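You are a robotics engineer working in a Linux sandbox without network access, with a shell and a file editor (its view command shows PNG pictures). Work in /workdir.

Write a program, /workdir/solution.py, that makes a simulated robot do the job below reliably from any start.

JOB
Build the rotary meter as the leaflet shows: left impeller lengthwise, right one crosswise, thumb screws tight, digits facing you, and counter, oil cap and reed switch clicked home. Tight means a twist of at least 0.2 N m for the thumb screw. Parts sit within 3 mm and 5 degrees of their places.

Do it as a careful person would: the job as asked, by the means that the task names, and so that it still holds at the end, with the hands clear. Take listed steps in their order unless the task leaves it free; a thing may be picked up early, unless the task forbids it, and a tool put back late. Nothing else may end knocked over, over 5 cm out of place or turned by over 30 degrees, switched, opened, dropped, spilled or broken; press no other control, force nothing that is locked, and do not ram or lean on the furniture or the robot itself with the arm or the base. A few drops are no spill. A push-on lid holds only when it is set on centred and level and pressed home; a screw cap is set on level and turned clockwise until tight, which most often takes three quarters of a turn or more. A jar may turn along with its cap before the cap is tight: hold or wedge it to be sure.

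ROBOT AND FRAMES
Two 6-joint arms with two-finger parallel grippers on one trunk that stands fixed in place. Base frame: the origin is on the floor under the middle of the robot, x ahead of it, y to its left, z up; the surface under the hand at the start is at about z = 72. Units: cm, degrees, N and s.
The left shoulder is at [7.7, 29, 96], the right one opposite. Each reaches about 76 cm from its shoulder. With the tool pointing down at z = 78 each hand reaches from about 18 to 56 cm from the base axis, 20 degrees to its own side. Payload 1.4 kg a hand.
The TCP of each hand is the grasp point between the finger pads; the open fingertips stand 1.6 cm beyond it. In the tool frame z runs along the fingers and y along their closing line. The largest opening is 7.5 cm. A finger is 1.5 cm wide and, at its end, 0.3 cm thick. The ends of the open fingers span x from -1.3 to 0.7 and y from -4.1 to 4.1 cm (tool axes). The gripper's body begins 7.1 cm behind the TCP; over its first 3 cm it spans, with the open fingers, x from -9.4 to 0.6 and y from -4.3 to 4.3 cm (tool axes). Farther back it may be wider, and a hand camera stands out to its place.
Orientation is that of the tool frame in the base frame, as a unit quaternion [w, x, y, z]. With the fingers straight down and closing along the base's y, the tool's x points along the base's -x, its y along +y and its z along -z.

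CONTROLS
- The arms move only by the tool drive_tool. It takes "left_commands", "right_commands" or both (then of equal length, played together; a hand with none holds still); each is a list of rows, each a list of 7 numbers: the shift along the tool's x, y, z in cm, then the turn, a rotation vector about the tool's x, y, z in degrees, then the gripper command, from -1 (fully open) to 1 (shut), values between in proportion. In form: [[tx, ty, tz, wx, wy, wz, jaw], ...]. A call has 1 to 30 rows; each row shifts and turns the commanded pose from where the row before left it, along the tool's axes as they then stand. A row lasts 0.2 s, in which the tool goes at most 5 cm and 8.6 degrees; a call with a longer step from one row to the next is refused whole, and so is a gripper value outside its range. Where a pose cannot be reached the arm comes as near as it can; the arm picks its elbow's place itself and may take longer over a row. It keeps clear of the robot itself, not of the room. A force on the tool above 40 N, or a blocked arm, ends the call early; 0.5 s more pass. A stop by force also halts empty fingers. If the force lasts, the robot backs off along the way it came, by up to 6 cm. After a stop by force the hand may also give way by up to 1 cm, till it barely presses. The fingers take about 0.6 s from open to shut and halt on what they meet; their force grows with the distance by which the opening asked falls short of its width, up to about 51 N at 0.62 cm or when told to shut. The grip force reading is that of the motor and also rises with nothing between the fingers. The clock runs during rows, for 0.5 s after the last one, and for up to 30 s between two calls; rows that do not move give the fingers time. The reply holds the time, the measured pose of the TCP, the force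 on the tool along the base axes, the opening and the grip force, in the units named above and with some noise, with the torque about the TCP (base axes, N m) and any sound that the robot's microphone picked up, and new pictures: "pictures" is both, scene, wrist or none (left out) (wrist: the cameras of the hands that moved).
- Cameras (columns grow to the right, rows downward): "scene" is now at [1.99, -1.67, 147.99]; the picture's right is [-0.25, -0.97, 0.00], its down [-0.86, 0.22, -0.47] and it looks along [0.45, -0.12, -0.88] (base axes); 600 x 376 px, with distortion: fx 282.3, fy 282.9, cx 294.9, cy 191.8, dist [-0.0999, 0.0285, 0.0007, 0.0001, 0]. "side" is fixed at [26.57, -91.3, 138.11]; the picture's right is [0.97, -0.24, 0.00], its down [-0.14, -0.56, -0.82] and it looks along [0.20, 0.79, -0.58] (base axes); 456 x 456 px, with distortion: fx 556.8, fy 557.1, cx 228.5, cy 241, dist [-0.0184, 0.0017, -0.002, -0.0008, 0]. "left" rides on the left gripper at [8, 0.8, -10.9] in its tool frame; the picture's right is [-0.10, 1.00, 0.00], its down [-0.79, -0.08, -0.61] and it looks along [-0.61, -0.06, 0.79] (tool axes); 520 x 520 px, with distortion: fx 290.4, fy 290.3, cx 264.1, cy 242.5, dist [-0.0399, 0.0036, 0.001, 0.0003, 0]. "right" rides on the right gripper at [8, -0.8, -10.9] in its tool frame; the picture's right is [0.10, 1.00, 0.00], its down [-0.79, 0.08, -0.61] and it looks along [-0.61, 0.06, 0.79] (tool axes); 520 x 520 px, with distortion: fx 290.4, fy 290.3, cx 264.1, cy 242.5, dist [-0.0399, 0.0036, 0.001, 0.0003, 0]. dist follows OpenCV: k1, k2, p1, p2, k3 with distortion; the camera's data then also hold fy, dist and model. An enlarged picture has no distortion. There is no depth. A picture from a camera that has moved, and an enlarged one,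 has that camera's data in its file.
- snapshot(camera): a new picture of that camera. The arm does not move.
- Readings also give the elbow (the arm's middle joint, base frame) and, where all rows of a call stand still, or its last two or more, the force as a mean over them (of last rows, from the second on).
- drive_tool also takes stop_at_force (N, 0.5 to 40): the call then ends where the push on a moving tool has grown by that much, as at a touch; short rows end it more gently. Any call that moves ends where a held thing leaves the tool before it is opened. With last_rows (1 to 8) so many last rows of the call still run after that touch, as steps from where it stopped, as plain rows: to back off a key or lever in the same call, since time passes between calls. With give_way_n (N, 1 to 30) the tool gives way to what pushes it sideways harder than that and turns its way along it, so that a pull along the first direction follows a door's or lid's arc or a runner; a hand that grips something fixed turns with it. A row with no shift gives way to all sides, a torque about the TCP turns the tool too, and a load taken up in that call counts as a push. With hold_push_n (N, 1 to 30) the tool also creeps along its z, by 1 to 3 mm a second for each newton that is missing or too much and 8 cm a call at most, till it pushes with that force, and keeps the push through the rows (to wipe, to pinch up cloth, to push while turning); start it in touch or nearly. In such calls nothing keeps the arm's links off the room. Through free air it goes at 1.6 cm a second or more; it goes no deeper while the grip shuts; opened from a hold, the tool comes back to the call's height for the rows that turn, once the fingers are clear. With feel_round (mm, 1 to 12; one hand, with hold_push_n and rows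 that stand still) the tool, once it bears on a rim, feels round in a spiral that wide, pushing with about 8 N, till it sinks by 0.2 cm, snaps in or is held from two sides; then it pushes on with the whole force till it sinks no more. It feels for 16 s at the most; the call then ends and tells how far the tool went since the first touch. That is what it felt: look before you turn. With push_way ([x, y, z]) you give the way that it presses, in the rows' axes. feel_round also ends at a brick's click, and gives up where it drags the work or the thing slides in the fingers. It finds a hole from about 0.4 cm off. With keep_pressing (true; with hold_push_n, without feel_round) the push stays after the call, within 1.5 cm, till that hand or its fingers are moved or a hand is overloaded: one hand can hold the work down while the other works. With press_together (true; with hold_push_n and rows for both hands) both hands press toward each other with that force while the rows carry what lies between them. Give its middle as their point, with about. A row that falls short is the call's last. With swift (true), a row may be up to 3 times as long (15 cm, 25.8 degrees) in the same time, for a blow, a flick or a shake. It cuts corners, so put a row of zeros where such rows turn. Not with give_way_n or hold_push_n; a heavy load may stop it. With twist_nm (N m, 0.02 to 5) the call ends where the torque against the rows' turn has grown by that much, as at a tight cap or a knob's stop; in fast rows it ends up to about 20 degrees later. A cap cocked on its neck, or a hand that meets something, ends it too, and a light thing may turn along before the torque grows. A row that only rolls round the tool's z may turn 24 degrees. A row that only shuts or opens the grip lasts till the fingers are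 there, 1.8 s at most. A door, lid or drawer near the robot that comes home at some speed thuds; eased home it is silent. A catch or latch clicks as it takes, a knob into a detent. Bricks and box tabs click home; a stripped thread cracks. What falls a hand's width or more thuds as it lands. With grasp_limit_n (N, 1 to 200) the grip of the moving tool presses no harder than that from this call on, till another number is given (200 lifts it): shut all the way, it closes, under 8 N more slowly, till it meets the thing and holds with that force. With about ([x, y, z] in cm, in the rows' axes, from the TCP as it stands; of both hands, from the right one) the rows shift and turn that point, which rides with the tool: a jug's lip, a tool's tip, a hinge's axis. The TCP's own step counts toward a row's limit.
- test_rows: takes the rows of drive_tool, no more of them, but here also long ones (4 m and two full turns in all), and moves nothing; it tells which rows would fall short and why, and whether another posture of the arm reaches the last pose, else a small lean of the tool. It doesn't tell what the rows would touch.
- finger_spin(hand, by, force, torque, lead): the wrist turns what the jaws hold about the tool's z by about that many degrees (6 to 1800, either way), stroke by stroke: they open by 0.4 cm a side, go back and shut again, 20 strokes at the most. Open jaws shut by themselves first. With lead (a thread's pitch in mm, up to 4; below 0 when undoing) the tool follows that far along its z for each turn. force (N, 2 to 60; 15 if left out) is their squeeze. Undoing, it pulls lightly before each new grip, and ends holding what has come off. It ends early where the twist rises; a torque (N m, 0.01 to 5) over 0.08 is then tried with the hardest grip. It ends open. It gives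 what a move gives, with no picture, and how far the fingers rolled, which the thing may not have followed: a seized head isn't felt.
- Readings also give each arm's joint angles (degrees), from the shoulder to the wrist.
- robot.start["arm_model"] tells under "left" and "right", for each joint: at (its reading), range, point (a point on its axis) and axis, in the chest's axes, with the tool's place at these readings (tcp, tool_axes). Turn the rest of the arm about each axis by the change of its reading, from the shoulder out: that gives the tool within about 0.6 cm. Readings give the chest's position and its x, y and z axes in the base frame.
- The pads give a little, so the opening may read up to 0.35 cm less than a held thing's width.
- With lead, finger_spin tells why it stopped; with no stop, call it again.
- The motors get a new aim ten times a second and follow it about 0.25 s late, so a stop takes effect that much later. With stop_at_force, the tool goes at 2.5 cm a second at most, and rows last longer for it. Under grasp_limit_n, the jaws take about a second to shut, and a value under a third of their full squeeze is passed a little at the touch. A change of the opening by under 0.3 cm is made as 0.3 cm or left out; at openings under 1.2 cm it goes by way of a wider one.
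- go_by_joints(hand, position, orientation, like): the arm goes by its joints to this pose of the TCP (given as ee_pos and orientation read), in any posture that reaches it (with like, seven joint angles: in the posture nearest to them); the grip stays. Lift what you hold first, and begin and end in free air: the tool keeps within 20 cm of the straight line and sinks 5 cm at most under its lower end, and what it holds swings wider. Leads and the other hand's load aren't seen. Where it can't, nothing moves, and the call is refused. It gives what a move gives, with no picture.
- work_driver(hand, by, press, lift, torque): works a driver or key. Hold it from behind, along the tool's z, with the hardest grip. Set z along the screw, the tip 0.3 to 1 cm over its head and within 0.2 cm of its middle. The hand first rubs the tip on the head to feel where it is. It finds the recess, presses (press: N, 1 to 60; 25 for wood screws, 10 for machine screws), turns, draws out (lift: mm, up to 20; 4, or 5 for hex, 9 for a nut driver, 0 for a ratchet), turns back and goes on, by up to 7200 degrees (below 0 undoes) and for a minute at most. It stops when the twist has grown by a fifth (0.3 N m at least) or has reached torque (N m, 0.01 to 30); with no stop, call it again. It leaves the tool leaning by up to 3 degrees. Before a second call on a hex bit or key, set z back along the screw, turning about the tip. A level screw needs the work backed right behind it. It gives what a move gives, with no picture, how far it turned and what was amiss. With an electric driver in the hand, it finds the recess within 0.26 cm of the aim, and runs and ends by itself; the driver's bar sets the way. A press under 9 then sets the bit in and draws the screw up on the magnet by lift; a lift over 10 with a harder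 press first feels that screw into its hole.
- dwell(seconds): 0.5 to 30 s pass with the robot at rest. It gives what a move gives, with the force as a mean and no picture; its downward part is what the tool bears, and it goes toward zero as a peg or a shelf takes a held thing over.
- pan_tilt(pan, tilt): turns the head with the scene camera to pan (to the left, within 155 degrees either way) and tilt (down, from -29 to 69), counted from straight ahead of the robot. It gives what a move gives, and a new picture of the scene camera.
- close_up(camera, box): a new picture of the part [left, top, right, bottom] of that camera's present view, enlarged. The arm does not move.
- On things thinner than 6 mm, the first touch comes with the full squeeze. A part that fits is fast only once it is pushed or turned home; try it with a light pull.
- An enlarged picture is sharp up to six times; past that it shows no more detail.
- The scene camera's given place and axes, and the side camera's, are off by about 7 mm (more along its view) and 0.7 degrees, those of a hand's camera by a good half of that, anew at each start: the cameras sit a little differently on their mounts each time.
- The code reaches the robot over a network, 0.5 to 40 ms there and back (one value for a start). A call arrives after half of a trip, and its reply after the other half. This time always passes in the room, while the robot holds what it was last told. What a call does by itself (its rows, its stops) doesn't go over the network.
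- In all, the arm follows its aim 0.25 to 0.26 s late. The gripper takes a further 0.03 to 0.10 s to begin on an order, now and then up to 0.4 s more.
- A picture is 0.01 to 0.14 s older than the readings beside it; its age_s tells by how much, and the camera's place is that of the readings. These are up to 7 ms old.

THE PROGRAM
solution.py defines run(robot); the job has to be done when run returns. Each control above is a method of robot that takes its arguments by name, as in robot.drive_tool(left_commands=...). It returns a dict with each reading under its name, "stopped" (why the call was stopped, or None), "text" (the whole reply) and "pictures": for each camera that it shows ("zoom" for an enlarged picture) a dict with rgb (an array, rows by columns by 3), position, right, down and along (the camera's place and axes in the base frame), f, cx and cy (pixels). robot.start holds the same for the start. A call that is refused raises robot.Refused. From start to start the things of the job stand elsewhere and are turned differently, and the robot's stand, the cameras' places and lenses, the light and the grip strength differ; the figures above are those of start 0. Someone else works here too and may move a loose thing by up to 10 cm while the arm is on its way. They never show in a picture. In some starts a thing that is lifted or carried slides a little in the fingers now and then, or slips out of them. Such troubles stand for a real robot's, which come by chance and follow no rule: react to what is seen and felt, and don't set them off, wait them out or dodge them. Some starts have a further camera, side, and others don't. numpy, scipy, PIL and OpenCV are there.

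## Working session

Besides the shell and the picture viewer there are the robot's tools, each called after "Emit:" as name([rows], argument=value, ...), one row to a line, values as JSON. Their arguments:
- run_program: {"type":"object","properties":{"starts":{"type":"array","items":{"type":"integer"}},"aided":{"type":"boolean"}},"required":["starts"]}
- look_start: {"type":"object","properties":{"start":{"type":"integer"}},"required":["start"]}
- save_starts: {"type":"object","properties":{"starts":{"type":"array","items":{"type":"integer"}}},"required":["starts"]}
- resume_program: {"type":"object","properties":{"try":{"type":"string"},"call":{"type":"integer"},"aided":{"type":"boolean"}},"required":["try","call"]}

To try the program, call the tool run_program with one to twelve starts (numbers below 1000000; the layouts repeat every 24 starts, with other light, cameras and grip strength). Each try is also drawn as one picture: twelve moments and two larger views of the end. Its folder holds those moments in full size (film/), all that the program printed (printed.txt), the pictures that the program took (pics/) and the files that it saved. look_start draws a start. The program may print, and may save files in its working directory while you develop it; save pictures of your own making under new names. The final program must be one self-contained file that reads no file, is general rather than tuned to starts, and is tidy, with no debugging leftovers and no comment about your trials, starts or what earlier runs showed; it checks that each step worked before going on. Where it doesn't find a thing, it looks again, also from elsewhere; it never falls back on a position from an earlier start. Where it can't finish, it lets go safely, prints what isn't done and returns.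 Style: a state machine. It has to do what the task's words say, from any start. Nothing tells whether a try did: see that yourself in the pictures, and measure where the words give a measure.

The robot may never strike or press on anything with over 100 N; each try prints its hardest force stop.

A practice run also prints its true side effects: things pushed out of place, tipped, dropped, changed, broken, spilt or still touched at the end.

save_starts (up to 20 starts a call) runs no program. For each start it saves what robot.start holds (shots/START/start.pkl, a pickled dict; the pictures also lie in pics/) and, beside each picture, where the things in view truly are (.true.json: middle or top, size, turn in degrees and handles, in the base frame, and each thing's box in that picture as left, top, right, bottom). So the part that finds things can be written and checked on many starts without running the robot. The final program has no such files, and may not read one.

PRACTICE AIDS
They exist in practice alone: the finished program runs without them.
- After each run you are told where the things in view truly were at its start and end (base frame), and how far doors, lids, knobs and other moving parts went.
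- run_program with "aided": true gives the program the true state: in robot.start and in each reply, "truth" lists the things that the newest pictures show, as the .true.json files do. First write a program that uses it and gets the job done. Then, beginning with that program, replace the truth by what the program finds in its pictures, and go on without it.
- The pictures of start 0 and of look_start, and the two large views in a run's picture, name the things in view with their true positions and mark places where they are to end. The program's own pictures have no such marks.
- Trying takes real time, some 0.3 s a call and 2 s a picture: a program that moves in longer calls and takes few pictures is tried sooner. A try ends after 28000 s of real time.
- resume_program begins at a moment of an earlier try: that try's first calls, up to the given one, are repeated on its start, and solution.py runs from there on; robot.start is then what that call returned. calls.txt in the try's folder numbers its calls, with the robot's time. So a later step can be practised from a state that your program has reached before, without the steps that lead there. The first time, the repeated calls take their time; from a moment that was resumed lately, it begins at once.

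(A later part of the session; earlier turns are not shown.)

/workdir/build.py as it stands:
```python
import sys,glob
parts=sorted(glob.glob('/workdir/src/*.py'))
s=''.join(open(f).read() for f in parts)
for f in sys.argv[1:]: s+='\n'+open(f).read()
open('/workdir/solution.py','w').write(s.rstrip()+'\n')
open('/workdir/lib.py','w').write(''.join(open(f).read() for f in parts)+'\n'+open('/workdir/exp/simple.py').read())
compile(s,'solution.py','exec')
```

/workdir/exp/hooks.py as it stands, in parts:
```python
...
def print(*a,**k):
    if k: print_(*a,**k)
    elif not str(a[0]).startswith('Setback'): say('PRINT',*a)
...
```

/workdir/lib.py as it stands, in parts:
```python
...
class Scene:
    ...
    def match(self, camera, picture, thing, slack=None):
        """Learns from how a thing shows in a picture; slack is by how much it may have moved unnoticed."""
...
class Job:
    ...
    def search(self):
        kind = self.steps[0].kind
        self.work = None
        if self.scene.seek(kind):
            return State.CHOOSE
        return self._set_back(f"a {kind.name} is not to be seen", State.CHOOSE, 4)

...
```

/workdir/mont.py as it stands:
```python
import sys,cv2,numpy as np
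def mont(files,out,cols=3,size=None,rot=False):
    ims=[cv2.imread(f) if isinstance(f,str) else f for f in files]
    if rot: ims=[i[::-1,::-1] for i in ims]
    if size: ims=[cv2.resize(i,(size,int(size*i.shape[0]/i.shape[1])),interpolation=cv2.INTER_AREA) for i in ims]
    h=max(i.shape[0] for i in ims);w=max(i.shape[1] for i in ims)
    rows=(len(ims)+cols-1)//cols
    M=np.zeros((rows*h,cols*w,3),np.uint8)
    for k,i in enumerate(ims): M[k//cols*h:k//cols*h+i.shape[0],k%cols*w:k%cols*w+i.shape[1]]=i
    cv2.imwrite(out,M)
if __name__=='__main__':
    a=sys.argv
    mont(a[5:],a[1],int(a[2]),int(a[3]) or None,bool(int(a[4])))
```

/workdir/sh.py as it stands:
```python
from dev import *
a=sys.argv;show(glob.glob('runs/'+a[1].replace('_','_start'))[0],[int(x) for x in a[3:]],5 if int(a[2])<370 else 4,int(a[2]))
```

Emit:
run_program(starts=[29,31,24,33], aided=true)

```text
start 29: the program ran to its end; ended at 1461 s after 710 calls; force stops 0; side effects: none; picture: runs/022_start29/film.png
truly, at the start (base frame, cm): impeller middle [55.5, 20.0, 77.6], turned -65.0 degrees; dowel pin middle [41.5, 21.0, 74.2], turned -90.0 degrees; ball bearing middle [28.5, 6.1, 72.6], turned 143.0 degrees; timing gear middle [26.8, -1.6, 72.7], turned 135.0 degrees; impeller middle [49.8, 5.2, 76.7], turned -62.0 degrees; dowel pin middle [41.5, 15.5, 74.2], turned -90.0 degrees; ball bearing middle [38.9, 2.1, 72.6], turned -33.0 degrees; timing gear middle [33.7, 0.4, 72.7], turned 57.0 degrees; head plate middle [65.6, -33.1, 72.7], turned -178.0 degrees; magnet coupling middle [48.7, -17.8, 72.6], turned 103.0 degrees; gear cover middle [40.9, -27.6, 74.4], turned -129.0 degrees; thumb screw middle [48.1, 19.8, 76.6], turned -90.0 degrees; thumb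 screw middle [48.1, 10.8, 76.6], turned -90.0 degrees; oil cap middle [35.0, -15.2, 72.9], turned -88.0 degrees; counter middle [28.6, -21.5, 73.8], turned -77.0 degrees; reed switch middle [44.3, 4.1, 74.0], turned 83.0 degrees
truly, at the end (base frame, cm): impeller middle [46.5, -7.1, 77.7], turned 1.0 degrees; dowel pin middle [48.3, -10.1, 78.5], turned 176.0 degrees; ball bearing middle [46.5, -3.8, 79.1], turned 66.0 degrees; timing gear middle [46.5, -3.9, 80.4], turned 73.0 degrees; impeller middle [46.5, -3.9, 77.7], turned -89.0 degrees; dowel pin middle [48.3, -0.9, 78.5], turned -148.0 degrees; ball bearing middle [46.5, -7.1, 79.1], turned 150.0 degrees; timing gear middle [46.5, -7.1, 80.4], turned -134.0 degrees; head plate middle [46.5, -5.4, 78.6], turned -90.0 degrees; magnet coupling middle [46.5, -3.8, 81.7], turned 28.0 degrees; gear cover middle [46.5, -5.5, 81.7], turned -90.0 degrees; thumb screw middle [46.1, -0.2, 81.1], turned -107.0 degrees; thumb screw middle [46.1, -10.8, 81.1], turned -109.0 degrees; oil cap middle [47.8, -8.0, 84.2], turned -88.0 degrees; counter middle [46.5, -3.9, 85.1], turned -90.0 degrees; reed switch middle [47.1, -3.9, 87.7], turned 93.0 degrees

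start 31: the program ran to its end; ended at 1291 s after 688 calls; force stops 0; side effects: none; picture: runs/022_start31/film.png
truly, at the start (base frame, cm): impeller middle [55.5, 15.0, 77.6], turned -65.0 degrees; dowel pin middle [41.5, 16.0, 74.2], turned -90.0 degrees; ball bearing middle [35.3, -12.9, 72.6], turned 168.0 degrees; timing gear middle [36.1, -26.2, 72.7], turned 77.0 degrees; impeller middle [54.2, 0.4, 76.7], turned 45.0 degrees; dowel pin middle [41.5, 10.5, 74.2], turned -90.0 degrees; ball bearing middle [27.5, -16.0, 72.6], turned -105.0 degrees; timing gear middle [32.7, 10.7, 72.7], turned 142.0 degrees; head plate middle [53.4, -23.7, 72.8], turned 88.0 degrees; magnet coupling middle [40.3, -11.6, 72.7], turned 2.0 degrees; gear cover middle [44.9, -36.3, 74.4], turned -87.0 degrees; thumb screw middle [48.1, 14.8, 76.6], turned -90.0 degrees; thumb screw middle [48.1, 5.8, 76.6], turned -90.0 degrees; oil cap middle [30.2, -21.4, 72.9], turned 69.0 degrees; counter middle [33.5, -35.9, 73.8], turned -138.0 degrees; reed switch middle [32.6, -5.5, 74.0], turned 91.0 degrees
truly, at the end (base frame, cm): impeller middle [46.5, -8.9, 77.7], turned -91.0 degrees; dowel pin middle [48.3, -15.1, 78.5], turned -100.0 degrees; ball bearing middle [46.5, -8.9, 79.1], turned 99.0 degrees; timing gear middle [46.5, -12.1, 80.4], turned -2.0 degrees; impeller middle [46.5, -12.1, 77.7], turned -3.0 degrees; dowel pin middle [48.3, -5.9, 78.5], turned -109.0 degrees; ball bearing middle [46.5, -12.1, 79.1], turned 97.0 degrees; timing gear middle [46.5, -8.9, 80.4], turned 144.0 degrees; head plate middle [46.5, -10.5, 78.6], turned -90.0 degrees; magnet coupling middle [46.5, -8.9, 81.7], turned -53.0 degrees; gear cover middle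 [46.5, -10.5, 81.7], turned -90.0 degrees; thumb screw middle [46.1, -5.2, 81.1], turned -76.0 degrees; thumb screw middle [46.1, -15.8, 81.4], turned -77.0 degrees; oil cap middle [47.8, -13.0, 84.2], turned 60.0 degrees; counter middle [46.5, -8.9, 85.1], turned -90.0 degrees; reed switch middle [47.1, -8.9, 87.7], turned 44.0 degrees

start 24: the program ran to its end; ended at 1541 s after 735 calls; force stops 0; side effects: none; picture: runs/022_start24/film.png
truly, at the start (base frame, cm): impeller middle [55.5, 15.0, 77.6], turned -65.0 degrees; dowel pin middle [41.5, 16.0, 74.2], turned -90.0 degrees; ball bearing middle [64.5, 17.8, 72.6], turned -167.0 degrees; timing gear middle [28.4, -3.6, 72.7], turned 30.0 degrees; impeller middle [55.5, 6.0, 77.6], turned -125.0 degrees; dowel pin middle [41.5, 10.5, 74.2], turned -90.0 degrees; ball bearing middle [28.6, 16.5, 72.6], turned 9.0 degrees; timing gear middle [34.8, 16.7, 72.7], turned -134.0 degrees; head plate middle [52.8, -30.2, 72.7], turned -105.0 degrees; magnet coupling middle [56.5, 0.0, 72.6], turned -107.0 degrees; gear cover middle [38.9, -30.9, 74.4], turned 86.0 degrees; thumb screw middle [48.1, 14.8, 76.6], turned -90.0 degrees; thumb screw middle [48.4, 1.4, 73.5], turned 74.0 degrees; oil cap middle [29.6, -14.9, 72.9], turned 25.0 degrees; counter middle [30.8, -41.9, 73.8], turned -8.0 degrees; reed switch middle [40.5, 1.7, 74.0], turned -144.0 degrees
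truly, at the end (base frame, cm): impeller middle [46.5, -8.9, 77.7], turned -91.0 degrees; dowel pin middle [48.3, -15.1, 78.5], turned -101.0 degrees; ball bearing middle [46.5, -12.1, 79.1], turned -55.0 degrees; timing gear middle [46.5, -9.0, 80.4], turned 51.0 degrees; impeller middle [46.5, -12.1, 77.7], turned 178.0 degrees; dowel pin middle [48.3, -5.9, 78.5], turned -147.0 degrees; ball bearing middle [46.5, -9.0, 79.1], turned -34.0 degrees; timing gear middle [46.5, -12.1, 80.4], turned -145.0 degrees; head plate middle [46.4, -10.5, 78.6], turned -90.0 degrees; magnet coupling middle [46.5, -9.0, 81.7], turned -127.0 degrees; gear cover middle [46.5, -10.5, 81.7], turned -91.0 degrees; thumb screw middle [46.1, -5.2, 81.1], turned -103.0 degrees; thumb screw middle [46.1, -15.8, 81.1], turned -176.0 degrees; oil cap middle [47.8, -13.0, 84.2], turned 3.0 degrees; counter middle [46.5, -8.9, 85.1], turned -91.0 degrees; reed switch middle [47.1, -8.9, 87.7], turned -167.0 degrees

start 33: the program ran to its end; ended at 2091 s after 1164 calls; force stops 0; side effects: none; picture: runs/022_start33/film.png
truly, at the start (base frame, cm): impeller middle [28.3, 62.2, 75.0], turned -122.0 degrees; dowel pin middle [25.1, 47.7, 74.2], turned -45.0 degrees; ball bearing middle [34.2, 31.7, 72.6], turned 47.0 degrees; timing gear middle [56.4, 41.6, 72.7], turned 138.0 degrees; impeller middle [42.1, 50.6, 77.6], turned -80.0 degrees; dowel pin middle [29.0, 43.8, 74.2], turned -45.0 degrees; ball bearing middle [25.4, 36.9, 72.6], turned -73.0 degrees; timing gear middle [49.5, 46.8, 72.7], turned 61.0 degrees; head plate middle [66.6, 23.0, 72.7], turned -44.0 degrees; magnet coupling middle [31.2, 18.1, 72.6], turned -135.0 degrees; gear cover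 middle [47.7, 18.3, 74.5], turned -95.0 degrees; thumb screw middle [30.6, 51.6, 76.6], turned -45.0 degrees; thumb screw middle [37.0, 45.2, 76.6], turned -45.0 degrees; oil cap middle [48.5, 4.6, 72.9], turned -172.0 degrees; counter middle [56.5, 5.5, 73.8], turned -26.0 degrees; reed switch middle [40.5, 33.6, 74.1], turned -177.0 degrees
truly, at the end (base frame, cm): impeller middle [48.5, 31.4, 77.7], turned 44.0 degrees; dowel pin middle [51.9, 30.5, 78.5], turned -169.0 degrees; ball bearing middle [46.2, 33.6, 79.1], turned -165.0 degrees; timing gear middle [48.5, 31.3, 80.4], turned 133.0 degrees; impeller middle [46.2, 33.6, 77.7], turned -48.0 degrees; dowel pin middle [45.4, 37.0, 78.5], turned -169.0 degrees; ball bearing middle [48.5, 31.4, 79.1], turned 111.0 degrees; timing gear middle [46.2, 33.6, 80.4], turned -174.0 degrees; head plate middle [47.3, 32.4, 78.6], turned -45.0 degrees; magnet coupling middle [46.3, 33.6, 81.7], turned -62.0 degrees; gear cover middle [47.4, 32.5, 81.7], turned -45.0 degrees; thumb screw middle [50.8, 28.5, 81.1], turned 149.0 degrees; thumb screw middle [43.3, 36.0, 81.1], turned -41.0 degrees; oil cap middle [50.1, 31.6, 84.2], turned 176.0 degrees; counter middle [46.3, 33.6, 85.1], turned -45.0 degrees; reed switch middle [46.7, 34.0, 87.7], turned 109.0 degrees
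```

```bash
cd /workdir; for s in 29 31 24 33; do echo == $s; grep -E "SETBACK|PRINT|END|MISSING|Error|TEXT" runs/022_start$s/out.txt | cut -c1-260; done
```

```text
== 29
MISSING [] leaflet True
SETBACK #251 t398 the right ball bearing does not sit right
	TEXT #517 t983 ['stopped in row 12 (left hand): the torque grew by the amount asked; the commanded pose is now the measured one']
	TEXT #573 t1250 ['stopped in row 10 (right hand): the torque grew by the amount asked; the commanded pose is now the measured one']
	TEXT #604 t1292 ['heard: snap']
	TEXT #631 t1333 ['heard: snap']
	TEXT #704 t1448 ['heard: snap']
END #710 t1461 cpu 132
== 31
MISSING [] leaflet True
SETBACK #235 t358 the ball bearing is not where it was seen
	TEXT #547 t1002 ['stopped in row 7 (right hand): the torque grew by the amount asked; the commanded pose is now the measured one']
	TEXT #579 t1135 ['stopped in row 6 (right hand): the torque grew by the amount asked; the commanded pose is now the measured one']
	TEXT #621 t1190 ['heard: snap']
	TEXT #652 t1235 ['heard: snap']
	TEXT #682 t1280 ['heard: snap']
END #688 t1291 cpu 132
== 24
MISSING [] leaflet True
SETBACK #252 t376 the left ball bearing does not sit right
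SETBACK #282 t436 the ball bearing has to be taken anew
SETBACK #319 t493 the right ball bearing does not sit right
SETBACK #512 t825 the thumb screw has to be taken anew
	TEXT #642 t1393 ['stopped in row 14 (right hand): the torque grew by the amount asked; the commanded pose is now the measured one']
	TEXT #673 t1437 ['heard: snap']
	TEXT #703 t1488 ['heard: snap']
	TEXT #729 t1530 ['heard: snap']
END #735 t1541 cpu 158
== 33
MISSING [] leaflet True
SETBACK #265 t419 the timing gear lies a little differently
	TEXT #497 t916 ['stopped in row 13 (left hand): the torque grew by the amount asked; the commanded pose is now the measured one']
	TEXT #583 t1201 ['heard: snap']
	TEXT #613 t1242 ['heard: snap']
SETBACK #707 t1379 the reed switch does not go in
SETBACK #769 t1474 the reed switch does not go in
SETBACK #878 t1635 the reed switch does not go in
SETBACK #947 t1731 the reed switch does not go in
SETBACK #954 t1751 the reed switch is not where it was seen
SETBACK #1031 t1878 the reed switch does not go in
SETBACK #1081 t1962 the reed switch does not go in
	TEXT #1157 t2077 ['heard: snap']
END #1164 t2091 cpu 190
```

```bash
cd /workdir && awk '/^PLAN thumb screw -> tight right/{f=1} f{print} /^PLAN counter/{exit}' runs/022_start31/out.txt | cut -c1-200; for s in 29 24 33; do echo; grep -E "stroke" runs/022_start$s/out.txt | awk '{printf "%s:%s ", $5,$6}'; done
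```

```text
PLAN thumb screw -> tight right thumb screw right c2.8 w2.40 pinch [0. 0. 7.65] rel10 [21. 38. 80. 58. 10. -69.] [22. 38. 81. 57. 9. -68.]
APPROACH #552 t1006
	#555 r screw m0.71 n128 s0.9 [0.09 -0.04 0.07 0.1 -0.13 -0.01] 
GRASP #555 t1011
	#557 r screw m0.69 n128 s0.9 [-0.01 -0.07 0.02 -0.16 -0.01 -0.29] 
	trim 1.4 x0 [0.02 -0.02] [0.02 -0.02 -0. -0.07 1.09 -0.13] h2.18
	#559 r screw m0.70 n128 s0.9 [-0.02 -0. -0. -0.2 0.02 0.1 ] 
	trim 0.0 x0 [0.05 -0.02] [0.05 -0.02 -0.01 0.4 0. -0.11] h0.50
TIGHTEN #560 t1017
	stroke #561 t1024 120 h0.60 0.1 2.3 34.1 [-6.5, -2.5, 0.2] TRUE [5.3 -0.4 9.7] foot 5.6 yaw -100 tilt 0 
	stroke #563 t1037 120 h0.57 0.07 2.28 34.7 [3.0, 0.4, -3.4] TRUE [5.3 -0.4 9.7] foot 5.5 yaw 140 tilt 0 
	stroke #565 t1050 120 h0.53 0.12 2.25 34.9 [0.8, 0.1, 7.3] TRUE [5.3 -0.4 9.6] foot 5.5 yaw 21 tilt 0 
	stroke #567 t1063 120 h0.50 0.1 2.28 34.8 [-4.5, -1.8, 0.2] TRUE [5.3 -0.4 9.6] foot 5.5 yaw -99 tilt 0 
	stroke #569 t1076 120 h0.47 0.09 2.28 34.8 [-1.1, 0.5, 5.2] TRUE [5.3 -0.4 9.6] foot 5.4 yaw 141 tilt 0 
	stroke #571 t1089 120 h0.43 0.1 2.28 34.8 [-3.5, -1.9, -0.5] TRUE [5.3 -0.4 9.5] foot 5.4 yaw 21 tilt 0 
	stroke #573 t1102 120 h0.40 0.1 2.28 35.0 [-1.5, -1.0, 5.4] TRUE [5.3 -0.4 9.5] foot 5.4 yaw -99 tilt 0 
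	stroke #575 t1115 120 h0.37 0.07 2.28 34.0 [-3.1, -1.3, -0.2] TRUE [5.3 -0.4 9.5] foot 5.3 yaw 141 tilt 0 
	stroke #577 t1127 120 h0.33 0.11 2.28 35.2 [-2.6, -1.0, 3.3] TRUE [5.3 -0.4 9.4] foot 5.3 yaw 22 tilt 0 
	TEXT #579 t1135 ['stopped in row 6 (right hand): the torque grew by the amount asked; the commanded pose is now the measured one']
	stroke #579 t1135 120 h0.30 inf 2.3 35.7 [-1.2, 0.0, 0.8] TRUE [5.3 -0.4 9.4] foot 5.3 yaw 13 tilt 0 
RELEASE #579 t1135
CHECK #582 t1140
	#583 r plate m0.77 n76 s1.3 [0.01 -0.04 0.06 -0.19 0.02 -0.11] 
	#583 r cover m0.65 n276 s3.2 [0.02 0.08 -0.12 0.42 0.17 0.31] 
	#584 r screw m0.65 n128 s2.6 [0.02 -0.17 0.42 -0.01 -0.07 0.53] 
	= tight right thumb screw [0.02 -0.05 0.24 0.02 -0.06 0.52] TRUE [5.3 -0.4 9.4] foot 5.3 yaw 13 tilt 0 belief [5.28 -0.4 9.43] yaw 20 tilt 0
CHOOSE #584 t1140
PLAN counter -> counter right c0.5 w4.00 pinch [0. 0. 2.] rel15 [-12. 24. 136. 11. 12. -53.] [28. 43. 71. 59. 13. -62.]

h0.60:0.06 h0.57:0.12 h0.53:0.1 h0.50:0.11 h0.47:0.07 h0.43:0.12 h0.40:0.08 h0.37:0.1 h0.33:0.1 h0.30:0.1 h0.27:0.13 h0.23:0.09 h0.20:0.11 h0.17:0.09 h0.13:0.06 h0.10:0.09 h0.07:0.07 h0.03:0.15 h0.00:inf h0.58:0.07 h0.55:0.08 h0.51:0.03 h0.48:0.07 h0.45:0.07 h0.41:0.05 h0.38:0.08 h0.35:0.12 h0.31:0.08 h0.28:0.07 h0.25:0.1 h0.21:0.06 h0.18:0.09 h0.15:0.07 h0.11:0.08 h0.08:0.05 h0.05:0.06 h0.01:0.12 h0.00:inf 
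h0.59:0.1 h0.56:0.07 h0.52:0.11 h0.49:0.09 h0.46:0.13 h0.42:0.09 h0.39:0.12 h0.36:0.12 h0.32:0.11 h0.29:0.14 h0.26:0.09 h0.22:0.1 h0.19:0.11 h0.16:0.12 h0.12:0.13 h0.09:0.09 h0.06:0.11 h0.02:0.08 h0.00:0.43 h0.60:0.08 h0.57:0.09 h0.53:0.11 h0.50:0.09 h0.47:0.1 h0.43:0.09 h0.40:0.09 h0.37:0.11 h0.33:0.1 h0.30:0.12 h0.27:0.11 h0.23:0.1 h0.20:0.1 h0.17:0.11 h0.13:0.07 h0.10:0.07 h0.07:0.1 h0.03:0.08 h0.00:inf 
h0.60:0.09 h0.57:0.09 h0.53:0.1 h0.50:0.1 h0.47:0.08 h0.43:0.09 h0.40:0.12 h0.37:0.11 h0.33:0.09 h0.30:0.08 h0.27:0.11 h0.23:0.1 h0.20:0.09 h0.17:0.12 h0.13:0.04 h0.10:0.08 h0.07:0.1 h0.03:0.09 h0.00:inf h0.60:0.1 h0.57:0.07 h0.53:0.11 h0.50:0.09 h0.47:0.06 h0.43:0.09 h0.40:0.07 h0.37:0.09 h0.33:0.09 h0.30:0.1 h0.27:0.11 h0.23:0.13 h0.20:0.06 h0.17:0.1 h0.13:0.1 h0.10:0.09 h0.07:0.11 h0.03:0.12 h0.00:0.54 
```

```bash
cd /workdir && awk '/^PLAN reed/{f=1} f{print} /^SETBACK #707/{exit}' runs/022_start33/out.txt | cut -c1-170 | head -90; grep -E "^PLAN reed|= reed" runs/022_start*/out.txt | cut -c1-220
```

```text
PLAN reed switch -> reed switch left c3.4 w1.46 pinch [0. 0. 2.8] rel50 [-9. 29. 146. -30. 38. -40.] [17. 12. 122. 10. -37. 40.]
APPROACH #618 t1248
	#621 l switch m0.67 n169 s0.8 [0.13 0.01 -0.01 -0.01 0.1 2.81] 
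GRASP #621 t1256
	square x1 [0.11 0.31 0.06]
	#624 l switch m0.69 n172 s2.0 [-0.17 -0. 0.02 -0.26 0.29 -2.75] 
	trim 2.0 x1 [-0.12 0.07] [-0.01 -0.03 0. -1.23 -0.9 -0.5 ] h2.49
	#626 l switch m0.67 n172 s1.2 [-0.03 0.01 0.02 -0.21 0.02 -0.24] 
	trim 2.0 x0 [-0.03 0. ] [-0.03 0. 0.02 -1.35 -0.87 -0.73] h2.47
	#628 l switch m0.70 n182 s1.4 [0.08 0.11 -0.04 0.11 -0.14 -0.99] 
	trim 0.0 x1 [0.07 0.03] [0.03 0.08 -0.01 -1.94 -1.92 -0.39] h0.52
	#630 l switch m0.77 n182 s0.9 [-0.14 -0.17 -0.02 -0.11 0.1 -0.93] WIDE(0.70) 
	trim 0.0 x3 [-0.05 -0.08] [-0.06 -0.07 0.03 -2.62 -2.24 -0.73] h0.61
	#634 l switch m0.79 n182 s0.9 [-0.01 -0.09 0.01 -0.06 0.01 -0.49] 
	trim 0.0 x0 [-0.05 -0.13] [-0.05 -0.13 0.02 -2.7 -2.21 -1.22] h0.61
LIFT #636 t1275
	#638 l switch m0.61 n149 s2.5 [-0.15 0.16 0.02 2.87 3.4 -1.68] 
	in hand [0.07 0.04 -0.1 1.72 0.73 2.5 ] w 1.36 TRUE [-5.7 -4. 4.6] foot 2.5 yaw -129 tilt 4 belief [-5.64 -4.1 4.42] yaw -5 tilt 4
CARRY #638 t1279
	#640 l switch m0.65 n148 s0.6 [-0.03 0.01 0. 0.24 0.26 -0.43] 
	#641 l cover m0.97 n71 s1.5 [0.11 0.05 -0.04 0.11 -0.13 -0.19] 
	#641 l counter m0.78 n356 s1.7 [-0.03 0.02 0.01 -0.01 0.24 0.28] 
INSERT #641 t1285
	#643 l switch m0.72 n130 s1.3 [-0.02 0.01 0.01 -0.34 -0.09 1.07] 
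	#644 l cover m0.97 n87 s2.2 [0.03 -0.13 0.01 -0.16 -0.04 -0.34] 
	#644 l counter m0.85 n180 s1.5 [0.04 -0.04 -0.01 -0.12 0.14 -0.14] 
	trim 1.2 x2 [0.06 0.02] [-0.03 0. 0.01 -0.75 0.85 -0.19] h1.85
	#647 l switch m0.64 n130 s0.7 [-0.01 0. -0. -0.08 0.12 0.11] 
	#648 l cover m0.97 n87 s1.1 [0.05 -0.05 -0.02 -0.04 -0.03 -0.19] 
	#648 l counter m0.82 n181 s0.8 [0.03 -0.02 -0.02 -0.09 0.09 -0.04] 
	trim 1.2 x0 [-0.01 -0.03] [-0.01 -0.03 0. -0.76 0.77 -0.39] h1.86
	press 3.0 2 #650 t1298 [0.03 -0.08 0.05] F [-0.4, -0.1, 6.0]
	#653 l switch m0.65 n130 s0.6 [-0.02 0.01 0. -0.02 -0.06 -0.31] 
	#654 l cover m0.96 n87 s1.5 [0.09 0.08 -0.03 0.17 -0.09 -0.12] 
	#654 l counter m0.83 n181 s0.6 [0. 0.01 -0.01 -0.02 0.08 0. ] 
	trim 1.2 x3 [0.04 0.12] [0.02 -0.03 -0. -0.63 1.14 -0.39] h1.84
	#658 l switch m0.69 n130 s0.6 [-0.02 0. -0. 0.03 0.05 -0.05] 
	#659 l cover m0.98 n88 s0.6 [0.04 -0. -0. 0.02 -0.03 -0.1 ] 
	#659 l counter m0.82 n179 s0.2 [0. 0. -0. -0.01 0.03 0.02] 
	trim 1.2 x0 [0.04 -0.03] [0.04 -0.03 -0.01 -0.63 1.09 -0.37] h1.83
	press 3.0 2 #661 t1314 [0.04 -0.1 0.05] F [1.1, -0.1, 6.5]
	#664 l switch m0.70 n130 s1.0 [-0.02 0. 0. -0.09 -0.01 -0.5 ] 
	#665 l cover m0.97 n84 s1.1 [0.07 0.01 -0.03 0.06 -0.07 -0.15] 
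	#665 l counter m0.82 n185 s0.8 [0.01 -0. -0.01 -0.1 0.07 -0.02] 
	trim 1.2 x1 [-0.11 -0.09] [0.02 -0.02 -0. -0.52 2.04 -0.19] h2.02
	#667 l switch m0.68 n129 s0.7 [-0.01 -0. -0. 0.01 0.08 -0.07] 
	#668 l cover m0.98 n84 s0.4 [0.01 -0.01 -0.01 -0.01 0. -0.06] 
	#668 l counter m0.82 n186 s0.3 [0. -0. 0. -0.03 0.04 0.02] 
	trim 1.2 x0 [0.02 -0.03] [0.02 -0.03 -0. -0.54 2.01 -0.12] h2.02
	press 3.0 2 #670 t1327 [0.09 -0.06 0.04] F [-0.8, 0.9, 5.7]
	#673 l switch m0.68 n129 s0.8 [-0.01 -0. 0. -0.07 0.03 -0.33] 
	#674 l cover m0.98 n84 s1.1 [0.03 -0.07 -0.01 -0.06 -0.02 -0.2 ] 
	#674 l counter m0.85 n186 s1.0 [0.05 -0.04 -0.01 0.01 0.07 -0.07] 
	trim 1.2 x2 [-0.07 0.03] [-0.07 0.01 0.01 -0.76 1.89 -0.24] h2.05
	#677 l switch m0.69 n129 s0.8 [-0.02 0.01 0. -0.06 0.01 -0.36] 
	#678 l cover m0.98 n85 s1.8 [0.01 -0.12 -0. -0.16 -0.01 -0.24] 
	#678 l counter m0.79 n356 s1.4 [0.08 -0.06 -0.03 -0.05 0.04 -0.04] 
	trim 1.2 x1 [-0.05 -0.1 ] [0.01 -0.01 -0. -0.46 1.73 -0.19] h2.02
	#680 l switch m0.67 n130 s0.8 [-0.02 0. 0. -0.05 0.04 -0.42] 
	#681 l cover m0.97 n88 s2.0 [0.04 0.05 -0.05 0.16 0.03 -0.11] 
	#681 l counter m0.75 n356 s1.1 [-0.01 0.01 -0.01 0.16 0. 0.01] 
	trim 1.2 x0 [0.02 0.05] [0.02 0.05 -0.01 -0.29 1.68 0.23] h2.05
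	press 3.0 2 #683 t1344 [0.05 0.04 0.06] F [0.3, -1.1, 4.9]
	#686 l switch m0.71 n130 s0.8 [-0.01 0. 0. -0.1 0.04 0.32] 
	#687 l cover m0.98 n87 s0.8 [0.09 0.02 0.01 0.05 -0.11 -0.08] 
	#687 l counter m0.83 n181 s0.8 [-0.01 0.01 -0. -0.12 0.04 0.04] 
	trim 1.2 x0 [-0.03 -0.04] [-0.03 -0.04 0.01 -0.68 2.23 -0.52] h1.92
	press 3.0 2 #689 t1355 [0.08 -0.04 0.07] F [-1.1, 0.9, 5.5]
	#692 l switch m0.67 n130 s1.0 [-0.02 0.01 0. -0.08 0.06 -0.22] 
	#693 l cover m0.96 n87 s1.0 [0.04 0.06 -0.02 0.13 -0.04 -0.07] 
	#693 l counter m0.78 n355 s0.8 [-0.04 0.03 0.01 0.02 0.1 0.06] 
	trim 1.2 x5 [0.07 0. ] [-0.07 -0.07 0.02 0.4 2.47 -0.26] h2.02
	#699 l switch m0.66 n130 s0.9 [-0.02 0. 0. -0.06 0.04 -0.31] 
	#700 l cover m0.98 n84 s1.1 [0.07 -0.04 0.01 -0.04 -0.09 -0.2 ] 
	#700 l counter m0.79 n356 s0.3 [-0.01 0.01 0. -0.02 0.03 0.02] 
	trim 1.2 x1 [-0.04 -0.09] [-0.01 0.03 -0. 0.72 2.27 -0.16] h2.01
	#702 l switch m0.68 n130 s0.7 [-0.02 0.01 0. -0.09 0. 0.42] 
	#703 l cover m0.98 n84 s0.8 [0.01 -0.01 -0.02 0.02 0.02 -0.13] 
	#703 l counter m0.80 n356 s0.6 [0. -0.01 0. 0.08 0.01 0.02] 
	trim 1.2 x1 [-0.01 0.02] [-0.01 0.06 -0. 0.83 2.41 -0.28] h2.04
	press 3.0 2 #706 t1377 [0.09 0.02 0.06] F [1.9, 0.1, 5.6]
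SETBACK #707 t1379 the reed switch does not go in
runs/022_start24/out.txt:PLAN reed switch -> reed switch right c1.0 w1.46 pinch [0. 0. 2.8] rel15 [42. 51. 83. 31. 2. -7.] [27. 39. 71. 55. 0. -2.]
runs/022_start24/out.txt:	= reed switch [-0.09 -0.13 0.65 -0.32 -0.19 0.54] TRUE [-1.5 0.6 16.3] foot 14.3 yaw -78 tilt 1 belief [-1.44 0.62 16.27] yaw -20 tilt 1
runs/022_start24/out.txt:	= reed switch [-0.13 -0.08 0.08 -0.48 0.07 0.63] TRUE [-1.6 0.6 15.7] foot 13.7 yaw -77 tilt 0 belief [-1.5 0.59 15.7 ] yaw -20 tilt 1
runs/022_start24/out.txt:	= reed switch [-0.04 -0.01 -0.02 -0.44 0.81 -0.04] TRUE [-1.6 0.6 15.7] foot 13.7 yaw -77 tilt 0 belief [-1.58 0.71 15.6 ] yaw -21 tilt 1
runs/022_start29/out.txt:PLAN reed switch -> reed switch left c1.7 w1.46 pinch [0. 0. 2.8] rel40 [-27. 41. 110. -3. -25. 35.] [-35. 36. 83. 24. -15. 19.]
runs/022_start29/out.txt:	= reed switch [-0.03 0.19 0.52 0.15 -1.36 0.15] TRUE [-1.6 0.5 16.1] foot 14.1 yaw -177 tilt 2 belief [-1.77 0.52 16.24] yaw 10 tilt 1
runs/022_start29/out.txt:	= reed switch [-0.04 0.16 0.06 0.26 -1.07 0.29] TRUE [-1.6 0.6 15.7] foot 13.7 yaw -177 tilt 1 belief [-1.73 0.53 15.78] yaw 10 tilt 1
runs/022_start29/out.txt:	= reed switch [-0.01 0.04 -0.03 1.07 0.64 -2.33] TRUE [-1.6 0.6 15.7] foot 13.7 yaw -177 tilt 0 belief [-1.58 0.61 15.68] yaw 8 tilt 2
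runs/022_start31/out.txt:PLAN reed switch -> reed switch right c0.7 w1.46 pinch [0. 0. 2.8] rel15 [42. 34. 115. 19. 9. -37.] [27. 40. 69. 56. 1. -2.]
runs/022_start31/out.txt:	= reed switch [-0.12 -0.06 0.83 -0.16 -0.15 -0.07] TRUE [-1.6 0.6 16.4] foot 14.4 yaw 134 tilt 1 belief [-1.62 0.49 16.54] yaw -50 tilt 0
runs/022_start31/out.txt:	= reed switch [-0.17 -0.03 0.07 -0.44 0.37 0.02] TRUE [-1.6 0.6 15.7] foot 13.7 yaw 134 tilt 0 belief [-1.65 0.46 15.78] yaw -50 tilt 0
runs/022_start31/out.txt:	= reed switch [-0.04 -0.02 -0.02 -0.57 0.61 -0.16] TRUE [-1.6 0.6 15.7] foot 13.7 yaw 134 tilt 0 belief [-1.67 0.6 15.69] yaw -50 tilt 0
runs/022_start33/out.txt:PLAN reed switch -> reed switch left c3.4 w1.46 pinch [0. 0. 2.8] rel50 [-9. 29. 146. -30. 38. -40.] [17. 12. 122. 10. -37. 40.]
runs/022_start33/out.txt:PLAN reed switch -> reed switch left c3.3 w1.46 pinch [0. 0. 2.8] rel50 [-8. 28. 145. -29. 36. -34.] [-6. 12. 122. 9. 37. -39.]
runs/022_start33/out.txt:PLAN reed switch -> reed switch left c3.1 w1.46 pinch [0. 0. 2.8] rel50 [-6. 27. 149. -36. 31. -25.] [2. 5. 133. -8. 10. -8.]
runs/022_start33/out.txt:PLAN reed switch -> reed switch left c5.6 w1.46 pinch [0. 0. 2.8] rel50 [-2. 29. 153. -48. 21. -18.] [2. 5. 133. -8. 10. -8.]
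runs/022_start33/out.txt:PLAN reed switch -> reed switch left c2.9 w1.46 pinch [0. 0. 2.8] rel45 [-0. 25. 150. -36. 17. -19.] [18. 22. 103. 38. -43. 67.]
runs/022_start33/out.txt:	= reed switch [-0.16 0.25 0.75 1.54 1.26 0.14] TRUE [-1.5 0.6 16.3] foot 14.3 yaw 154 tilt 2 belief [-1.65 0.74 16.35] yaw -80 tilt 2
runs/022_start33/out.txt:	= reed switch [-0.22 0.2 0.08 1.55 1.82 -0.02] TRUE [-1.5 0.6 15.7] foot 13.7 yaw 154 tilt 2 belief [-1.64 0.67 15.68] yaw -80 tilt 3
runs/022_start33/out.txt:	= reed switch [-0.03 0.03 -0.02 0.99 0.73 -0.19] TRUE [-1.5 0.6 15.7] foot 13.7 yaw 154 tilt 0 belief [-1.43 0.68 15.58] yaw -80 tilt 1
```

```bash
cd /workdir && python3 build.py && cat mv.py && ./py mv.py 022_33 left 648 662 && ./py sh.py 022_33 440 647 648 659 665
```

```text
from dev import *
a=sys.argv;d=glob.glob('runs/'+a[1].replace('_','_start'))[0];h=a[2]
for m in moves(d,h):
    if int(a[3])<=m['n']<=int(a[4]):
        ex=[l for l in m['r']['text'].split('\n') if not l.startswith(('left_','right_','left joints','right joints','t:','chest','head p'))]
        print(re.sub(' +',' ',' '.join(map(str,(m['n'],len(m['A']),'t%.1f'%m['r']['t'],'aim',m['A'][-1].round(1),'lag',(m['A'][-1]-m['q']).round(1),'pre',(m['A'][max(-2,-len(m['A']))]-m['q']).round(1),m['r'][h+'_ee_pos'],'F',m['r'][h+'_ft_force'],ex or '')))))
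649 7 t1292.8 aim [ 17.2 12.5 122.6 6.7 -38.7 41.3] lag [ 0. 1.9 -0.1 -0.5 -0.3 1. ] pre [ 0. 1.9 -0.1 -0.5 -0.3 1. ] [46.92, 34.16, 90.18] F [-5.4, -1.2, 4.4] 
650 23 t1297.9 aim [ 17.2 12.3 124.1 10. -36.2 40.2] lag [-0. 1.7 1.2 2.8 2.3 -0. ] pre [-0. 1.7 1.2 2.8 2.3 -0. ] [46.83, 34.12, 90.11] F [-0.4, -0.1, 6.0] 
651 7 t1299.8 aim [ 17.2 7.8 122.6 9.1 -37.4 40. ] lag [-0.1 -0. -0.7 -0.2 -0.1 -0.1] pre [-0.1 -1.6 0.7 0.9 1.1 -0.9] [46.15, 34.25, 91.14] F [0.0, 0.3, -1.2] 
652 6 t1301.5 aim [ 17.3 8.2 123.2 7.5 -37.7 40. ] lag [-0. -0.5 -0.2 -0.4 0.1 -0.2] pre [-0.1 1. -0.8 -1.5 -1. -0.2] [46.53, 34.27, 90.9] F [1.7, 0.1, -1.1] 
655 4 t1303.4 aim [ 17.3 8.3 123.2 7.3 -37.4 39.8] lag [ 0.1 -0.4 -0.2 -0.5 0.3 -0.2] pre [ 0.1 -0.5 -0.2 -1.6 1.5 -1.1] [46.54, 34.24, 90.9] F [0.4, 1.0, -0.3] 
656 4 t1304.7 aim [ 17.2 8.3 123.2 7.4 -37.2 39.8] lag [-0.1 -0.4 -0.3 -0.1 -0.3 -0. ] pre [ 0. -0.4 -0.3 -1.3 1.3 -1.1] [46.57, 34.5, 90.83] F [1.8, 0.9, -0.7] 
657 4 t1306.0 aim [ 17.3 8.3 123.2 7.4 -37.4 39.7] lag [-0. -0.4 -0.2 -0.4 -0.2 0.1] pre [-0.1 -0.4 -0.2 -0.4 -1.1 -1. ] [46.54, 34.4, 90.89] F [-0.5, -1.0, -0.8] 
660 8 t1308.7 aim [ 17.3 12.3 123.2 5.5 -38.5 40.9] lag [-0. 1.8 -0.2 -0.3 -0.3 0.9] pre [-0. 1.8 -0.2 -0.3 -0.3 0.9] [46.98, 34.3, 90.2] F [-3.5, 0.1, 4.1] 
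661 23 t1313.8 aim [ 17.3 12.1 124.7 8.8 -36. 39.9] lag [ 0. 1.7 1.2 2.9 2.3 -0. ] pre [ 0. 1.7 1.2 2.9 2.3 -0. ] [46.88, 34.23, 90.14] F [1.1, -0.1, 6.5] 
662 7 t1315.7 aim [ 17.2 7.5 123.3 8. -37.2 39.6] lag [-0. 0. -1. -0.4 -0.1 -0.2] pre [ 0. -1.5 0.4 0.9 1.3 -1.2] [45.99, 34.26, 90.99] F [-2.0, -0.9, -1.2] 
```

View /tmp/m.png

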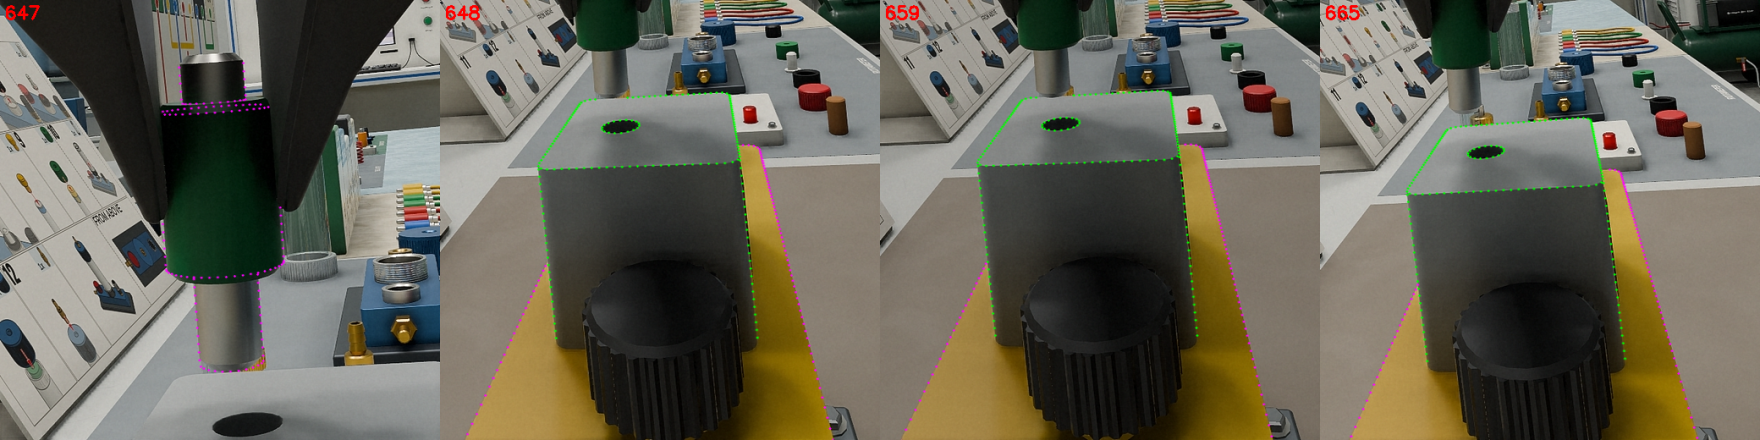

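```bash
cd /workdir && cat bias.py; cat devlog.py exp/simple.py; grep -n "^def \|^class " dev.py
```

```text
from dev import *
import collections
R=collections.defaultdict(list)
for d in glob.glob('runs/%s_*'%sys.argv[1]):
    L={l[0]:l for l in load(d)};B=body_from_truth(L[0][3]['truth']);cnt=collections.Counter()
    for f in fits(d):
        k=KIND.get(f['name']);body=[T for n,T,w in f['scr'] if n=='meter body']
        if not k or not k.grips or not body or f['cam']=='scene' or f['match']<.4 or (len(sys.argv)>2 and sys.argv[2] not in k.name): continue
        key=k.name,f['w'] is not None
        M=inverse(body[0]);mid=apply(M@f['frame'],k.shape.middle)
        if length(mid[:2])>7: continue
        c=[apply(inverse(B),t['centre']) for t in L[f['n']][3].get('truth',[]) if t['name']==k.name]
        if not c or cnt[key]>11: continue
        cnt[key]+=1
        c=min(c,key=lambda c:length(c-mid));p=pic(zoomfiles(d)[f['n']])
        g=Fit(p,k.shape,f['frame'],doubt(.25,2.5),screens_of(f),k.spins)
        m2=apply(M@g.frame,k.shape.middle);s=unit(mid-M[:3,3]);up=unit(UP-s*s[2]);side=np.cross(s,up)
        R[key].append([g.match,(m2-c)@s/length(mid-M[:3,3])*100,(mid-c)@s,(mid-c)@up,(mid-c)@side,(mid-c)@unit(s*[1,1,0])])
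for k,v in sorted(R.items()): print(k,len(v),np.median(v,0),np.std(v,0))
import pickle,time
class Log:
    def __init__(s,robot):
        s._r=robot;s.start=robot.start;s.Refused=robot.Refused;s._f=open('log.pkl','wb');s.n=0;s._dump('start',{},robot.start,0)
    def _dump(s,name,kw,r,dt):
        r=dict(r);r['pictures']={k:{a:b for a,b in v.items() if a!='rgb'} for k,v in (r.get('pictures') or {}).items()}
        pickle.dump((s.n,name,kw,r,dt),s._f);s._f.flush()
    def __getattr__(s,name):
        f=getattr(s._r,name)
        def g(**kw):
            t=time.time();s.n+=1;r=f(**kw);s._dump(name,kw,r,time.time()-t);s.last=r;return r
        return g
def load(d):
    f=open(d+'/log.pkl','rb');L=[]
    while True:
        try:L.append(pickle.load(f))
        except EOFError:return L
DOWN=pose(rotation=np.diag([-1.,1,-1]))
def tp(p,yaw=0,pitch=0,side=0): return pose(p)@turn('z',yaw*DEG)@turn('y',-pitch*DEG)@turn('x',side*DEG)@DOWN
def read_tool(r,h):
    q=r[h+'_orientation'];return pose(r[h+'_ee_pos'],Rotation.from_quat([*q[1:],q[0]]).as_matrix())
class SArm:
    def __init__(s,robot,h):
        s.robot=robot;s.h=h;s.k=Linkage(robot.start,h);s.T=read_tool(robot.start,h);s.q=s.k.joints(s.T);s.jaw=-1
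    def play(s,Q,**kw):
        rows=[]
        for q in Q:
            T=s.k.tool(q);d=step_of(inverse(s.T)@T);rows.append([*map(float,d[:3]),*map(float,d[3:]/DEG),s.jaw]);s.T=T;s.q=q
        for i in range(0,len(rows),30): r=s.robot.drive_tool(**{s.h+'_commands':rows[i:i+30]},**(kw if i+30>=len(rows) else {}))
        s.r=r;return r
    def goq(s,q,wait=3,**kw):
        n=1
        while True:
            Q=np.linspace(s.q,q,n+1);T=s.k.tool(Q);D=np.array([step_of(inverse(a)@b) for a,b in zip(T,T[1:])])
            if length(D[:,:3]).max()<4.8 and length(D[:,3:]).max()<8.3*DEG:break
            n+=1
        return s.play(list(Q[1:])+[q]*wait,**kw)
    def go(s,T,**kw):
        q=s.k.joints(T)
        assert s.k.margin(q)>0,q/DEG
        return s.goq(q,**kw)
def px(p,P):
    d=np.array(P)-p['position']
    return p['cx']+p['f']*d@p['right']/(d@p['along']),p['cy']+p['f']*d@p['down']/(d@p['along'])
def campose(p): return pose(p['position'],Rotation.from_matrix(np.array([p['right'],p['down'],p['along']]).T).as_matrix())
def body_from_truth(tr):
    P=[t for t in tr if t['name']=='dowel pin'];y=P[0]['yaw']*DEG;R=turn('z',y)
    t=min(P,key=lambda t:np.array(t['centre'])@R[:3,0])
    return pose([*t['centre'][:2],72])@R@shift(26.5,5.0)
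7:def pic(path):
13:def zooms(d):
16:def draw(p,items,up=1,im=None,screens=False):
26:def rectify(p,T,z,x0,x1,y0,y1,s=60):
34:def cov(*s): s=np.array(s,float);s[3:]*=DEG;return np.diag(s**2)
35:def fit_geometry(make,params,free,views,iters=6,spreads=(4,3,2,1.5,1.2,1.2),prior=None,fix_pose=False):
61:def raw(path):
63:def survey(s):
70:def moves(d,h):
81:def fits(d):
88:def zoomfiles(d): return {l[0]:f for l,f in zooms(d)}
89:def screens_of(f): return [(fingers_shape(w) if n=='fingers' else KIND[n].shape,T) for n,T,w in f['scr']]
90:def views(ds,name,least=.3,cam=None):
92:def overlay(p,shape,T,scr,im=None,col=(255,0,255)):
100:def show(d,ns,cols=4,size=None):
109:def surveyed(s):
111:def tpose(t,k):
```

```bash
cd /workdir && ./py bias.py 022; cat > tg.py <<'EOF'
import sys,glob,re,collections
# tries per gate and calls per state
for d in sorted(glob.glob('runs/%s_*'%sys.argv[1])):
    out=[];st=None
    for l in open(d+'/out.txt'):
        if l.startswith('PLAN'): name=l.split(' ->')[0].split()[-1][:3]+re.search(r'rel(-?\d+)',l)[1];out.append([name,0,0,0])
        m=re.match(r'([A-Z_]+) #(\d+)',l)
        if m and m[1]!='SETBACK':
            if st=='GRASP': out[-1][1]+=int(m[2])-n
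            if st=='INSERT': out[-1][2]+=int(m[2])-n
            st,n=m[1],int(m[2])
        if st=='INSERT' and l.startswith('\tpress'): out[-1][3]+=1
    print(d[-2:],' '.join('%s:%d/%d%s'%(a,b,c,'*'*p if p<6 else '*%d'%p) for a,b,c,p in out))
EOF
python3 tg.py 022
```

```text
('ball bearing', False) 16 [0.92 0.01 0.   0.01 0.   0.01] [0.03 0.34 0.05 0.05 0.03 0.04]
('ball bearing', True) 24 [ 0.91 -0.4  -0.06 -0.02  0.01 -0.05] [0.02 0.43 0.06 0.06 0.08 0.05]
('counter', False) 40 [ 0.87  0.22  0.04  0.06 -0.    0.07] [0.04 0.44 0.07 0.04 0.05 0.06]
('counter', True) 16 [ 0.82  0.33  0.04  0.06 -0.01  0.07] [0.04 0.6  0.08 0.07 0.06 0.08]
('dowel pin', False) 8 [ 0.81 -0.01 -0.01  0.02 -0.01  0.01] [0.09 0.37 0.04 0.02 0.03 0.03]
('dowel pin', True) 20 [ 0.84  0.09  0.01 -0.01 -0.02 -0.01] [0.07 0.48 0.07 0.08 0.05 0.06]
('gear cover', False) 48 [0.8  0.13 0.02 0.04 0.01 0.05] [0.06 0.43 0.1  0.07 0.08 0.11]
('gear cover', True) 24 [ 0.69  0.35  0.05 -0.07  0.02 -0.  ] [0.02 0.44 0.06 0.05 0.05 0.06]
('head plate', False) 48 [ 0.85 -0.27 -0.05  0.03  0.02  0.01] [0.04 0.32 0.06 0.04 0.05 0.04]
('head plate', True) 16 [ 0.86 -0.19 -0.03 -0.01  0.01 -0.01] [0.02 0.75 0.11 0.06 0.04 0.1 ]
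('impeller', False) 8 [ 0.65 -0.1   0.01 -0.07 -0.01 -0.04] [0.07 0.49 0.06 0.02 0.03 0.04]
('impeller', True) 33 [ 0.76  0.83  0.12 -0.03 -0.01  0.08] [0.04 0.41 0.06 0.08 0.06 0.07]
('magnet coupling', False) 8 [ 0.9  -0.9  -0.14 -0.01  0.04 -0.05] [0.03 0.74 0.11 0.11 0.08 0.11]
('magnet coupling', True) 12 [ 0.87 -0.17 -0.02  0.01  0.02 -0.01] [0.02 0.67 0.09 0.05 0.08 0.09]
('oil cap', False) 4 [ 0.82  0.53  0.08  0.03 -0.01  0.06] [0.02 0.58 0.06 0.06 0.03 0.06]
('oil cap', True) 11 [0.81 1.33 0.19 0.01 0.02 0.12] [0.03 0.6  0.08 0.06 0.07 0.08]
('reed switch', False) 15 [ 0.76 -0.66 -0.1  -0.1   0.07 -0.11] [0.03 0.73 0.13 0.06 0.07 0.13]
('reed switch', True) 28 [ 0.7  -0.78 -0.18 -0.03 -0.03 -0.17] [0.02 0.59 0.07 0.05 0.07 0.07]
('thumb screw', False) 45 [ 0.68 -0.93 -0.17  0.04  0.01 -0.07] [0.05 0.3  0.06 0.06 0.07 0.08]
('thumb screw', True) 31 [ 0.79 -0.49 -0.08  0.04 -0.06 -0.04] [0.05 0.54 0.09 0.06 0.12 0.08]
('timing gear', False) 8 [ 0.85 -0.3  -0.05  0.03  0.   -0.  ] [0.02 0.27 0.04 0.02 0.03 0.03]
('timing gear', True) 24 [ 0.88 -0.38 -0.05  0.01 -0.   -0.01] [0.02 0.46 0.06 0.07 0.06 0.06]
24 imp30:12/22* imp35:11/12* pin25:7/9 pin30:10/5 pla15:9/21 bea-0:9/11 bea45:8/1 bea-0:8/13 gea-0:7/8 gea45:5/9 cou30:6/9 cov10:6/13* scr25:12/9 scr105:11/1 scr-40:8/9* scr15:5/0 scr10:5/0 cou-10:9/6 cap30:10/4 swi15:6/5*
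29 imp20:12/16 imp30:4/13 pin20:9/5 pin30:7/5 pla45:6/16 bea15:4/9* bea-0:7/9 gea15:4/9 gea-0:6/8 cou15:4/8 cov15:6/30 scr25:7/20 scr35:7/9 scr20:9/0 scr15:9/0 cou20:6/9 cap30:4/9 swi40:6/50*****
31 imp30:7/26 imp30:8/11 pin25:7/8 pin30:12/5 pla-0:6/13 bea10:11/5 bea-0:0/0 bea-0:6/10 gea10:4/8 gea-0:5/8 cou40:8/8 cov5:7/19 scr25:7/42**** scr25:9/17 scr15:7/0 scr10:5/0 cou15:11/15 cap25:8/9 swi15:6/9*
33 imp15:8/12 imp30:9/21* pin10:6/8 pin10:9/12 pla40:6/11 bea-0:4/8 bea-0:4/10* gea-0:0/0 gea-0:6/8 gea20:8/11 cou5:4/5 cov5:6/24 scr15:7/5 scr20:8/11 scr10:7/0 scr15:11/0 cou25:6/9 cap15:6/10 swi50:15/123*12 swi50:30/131*12 swi50:0/0 swi50:8/103*12 swi45:8/54****
```

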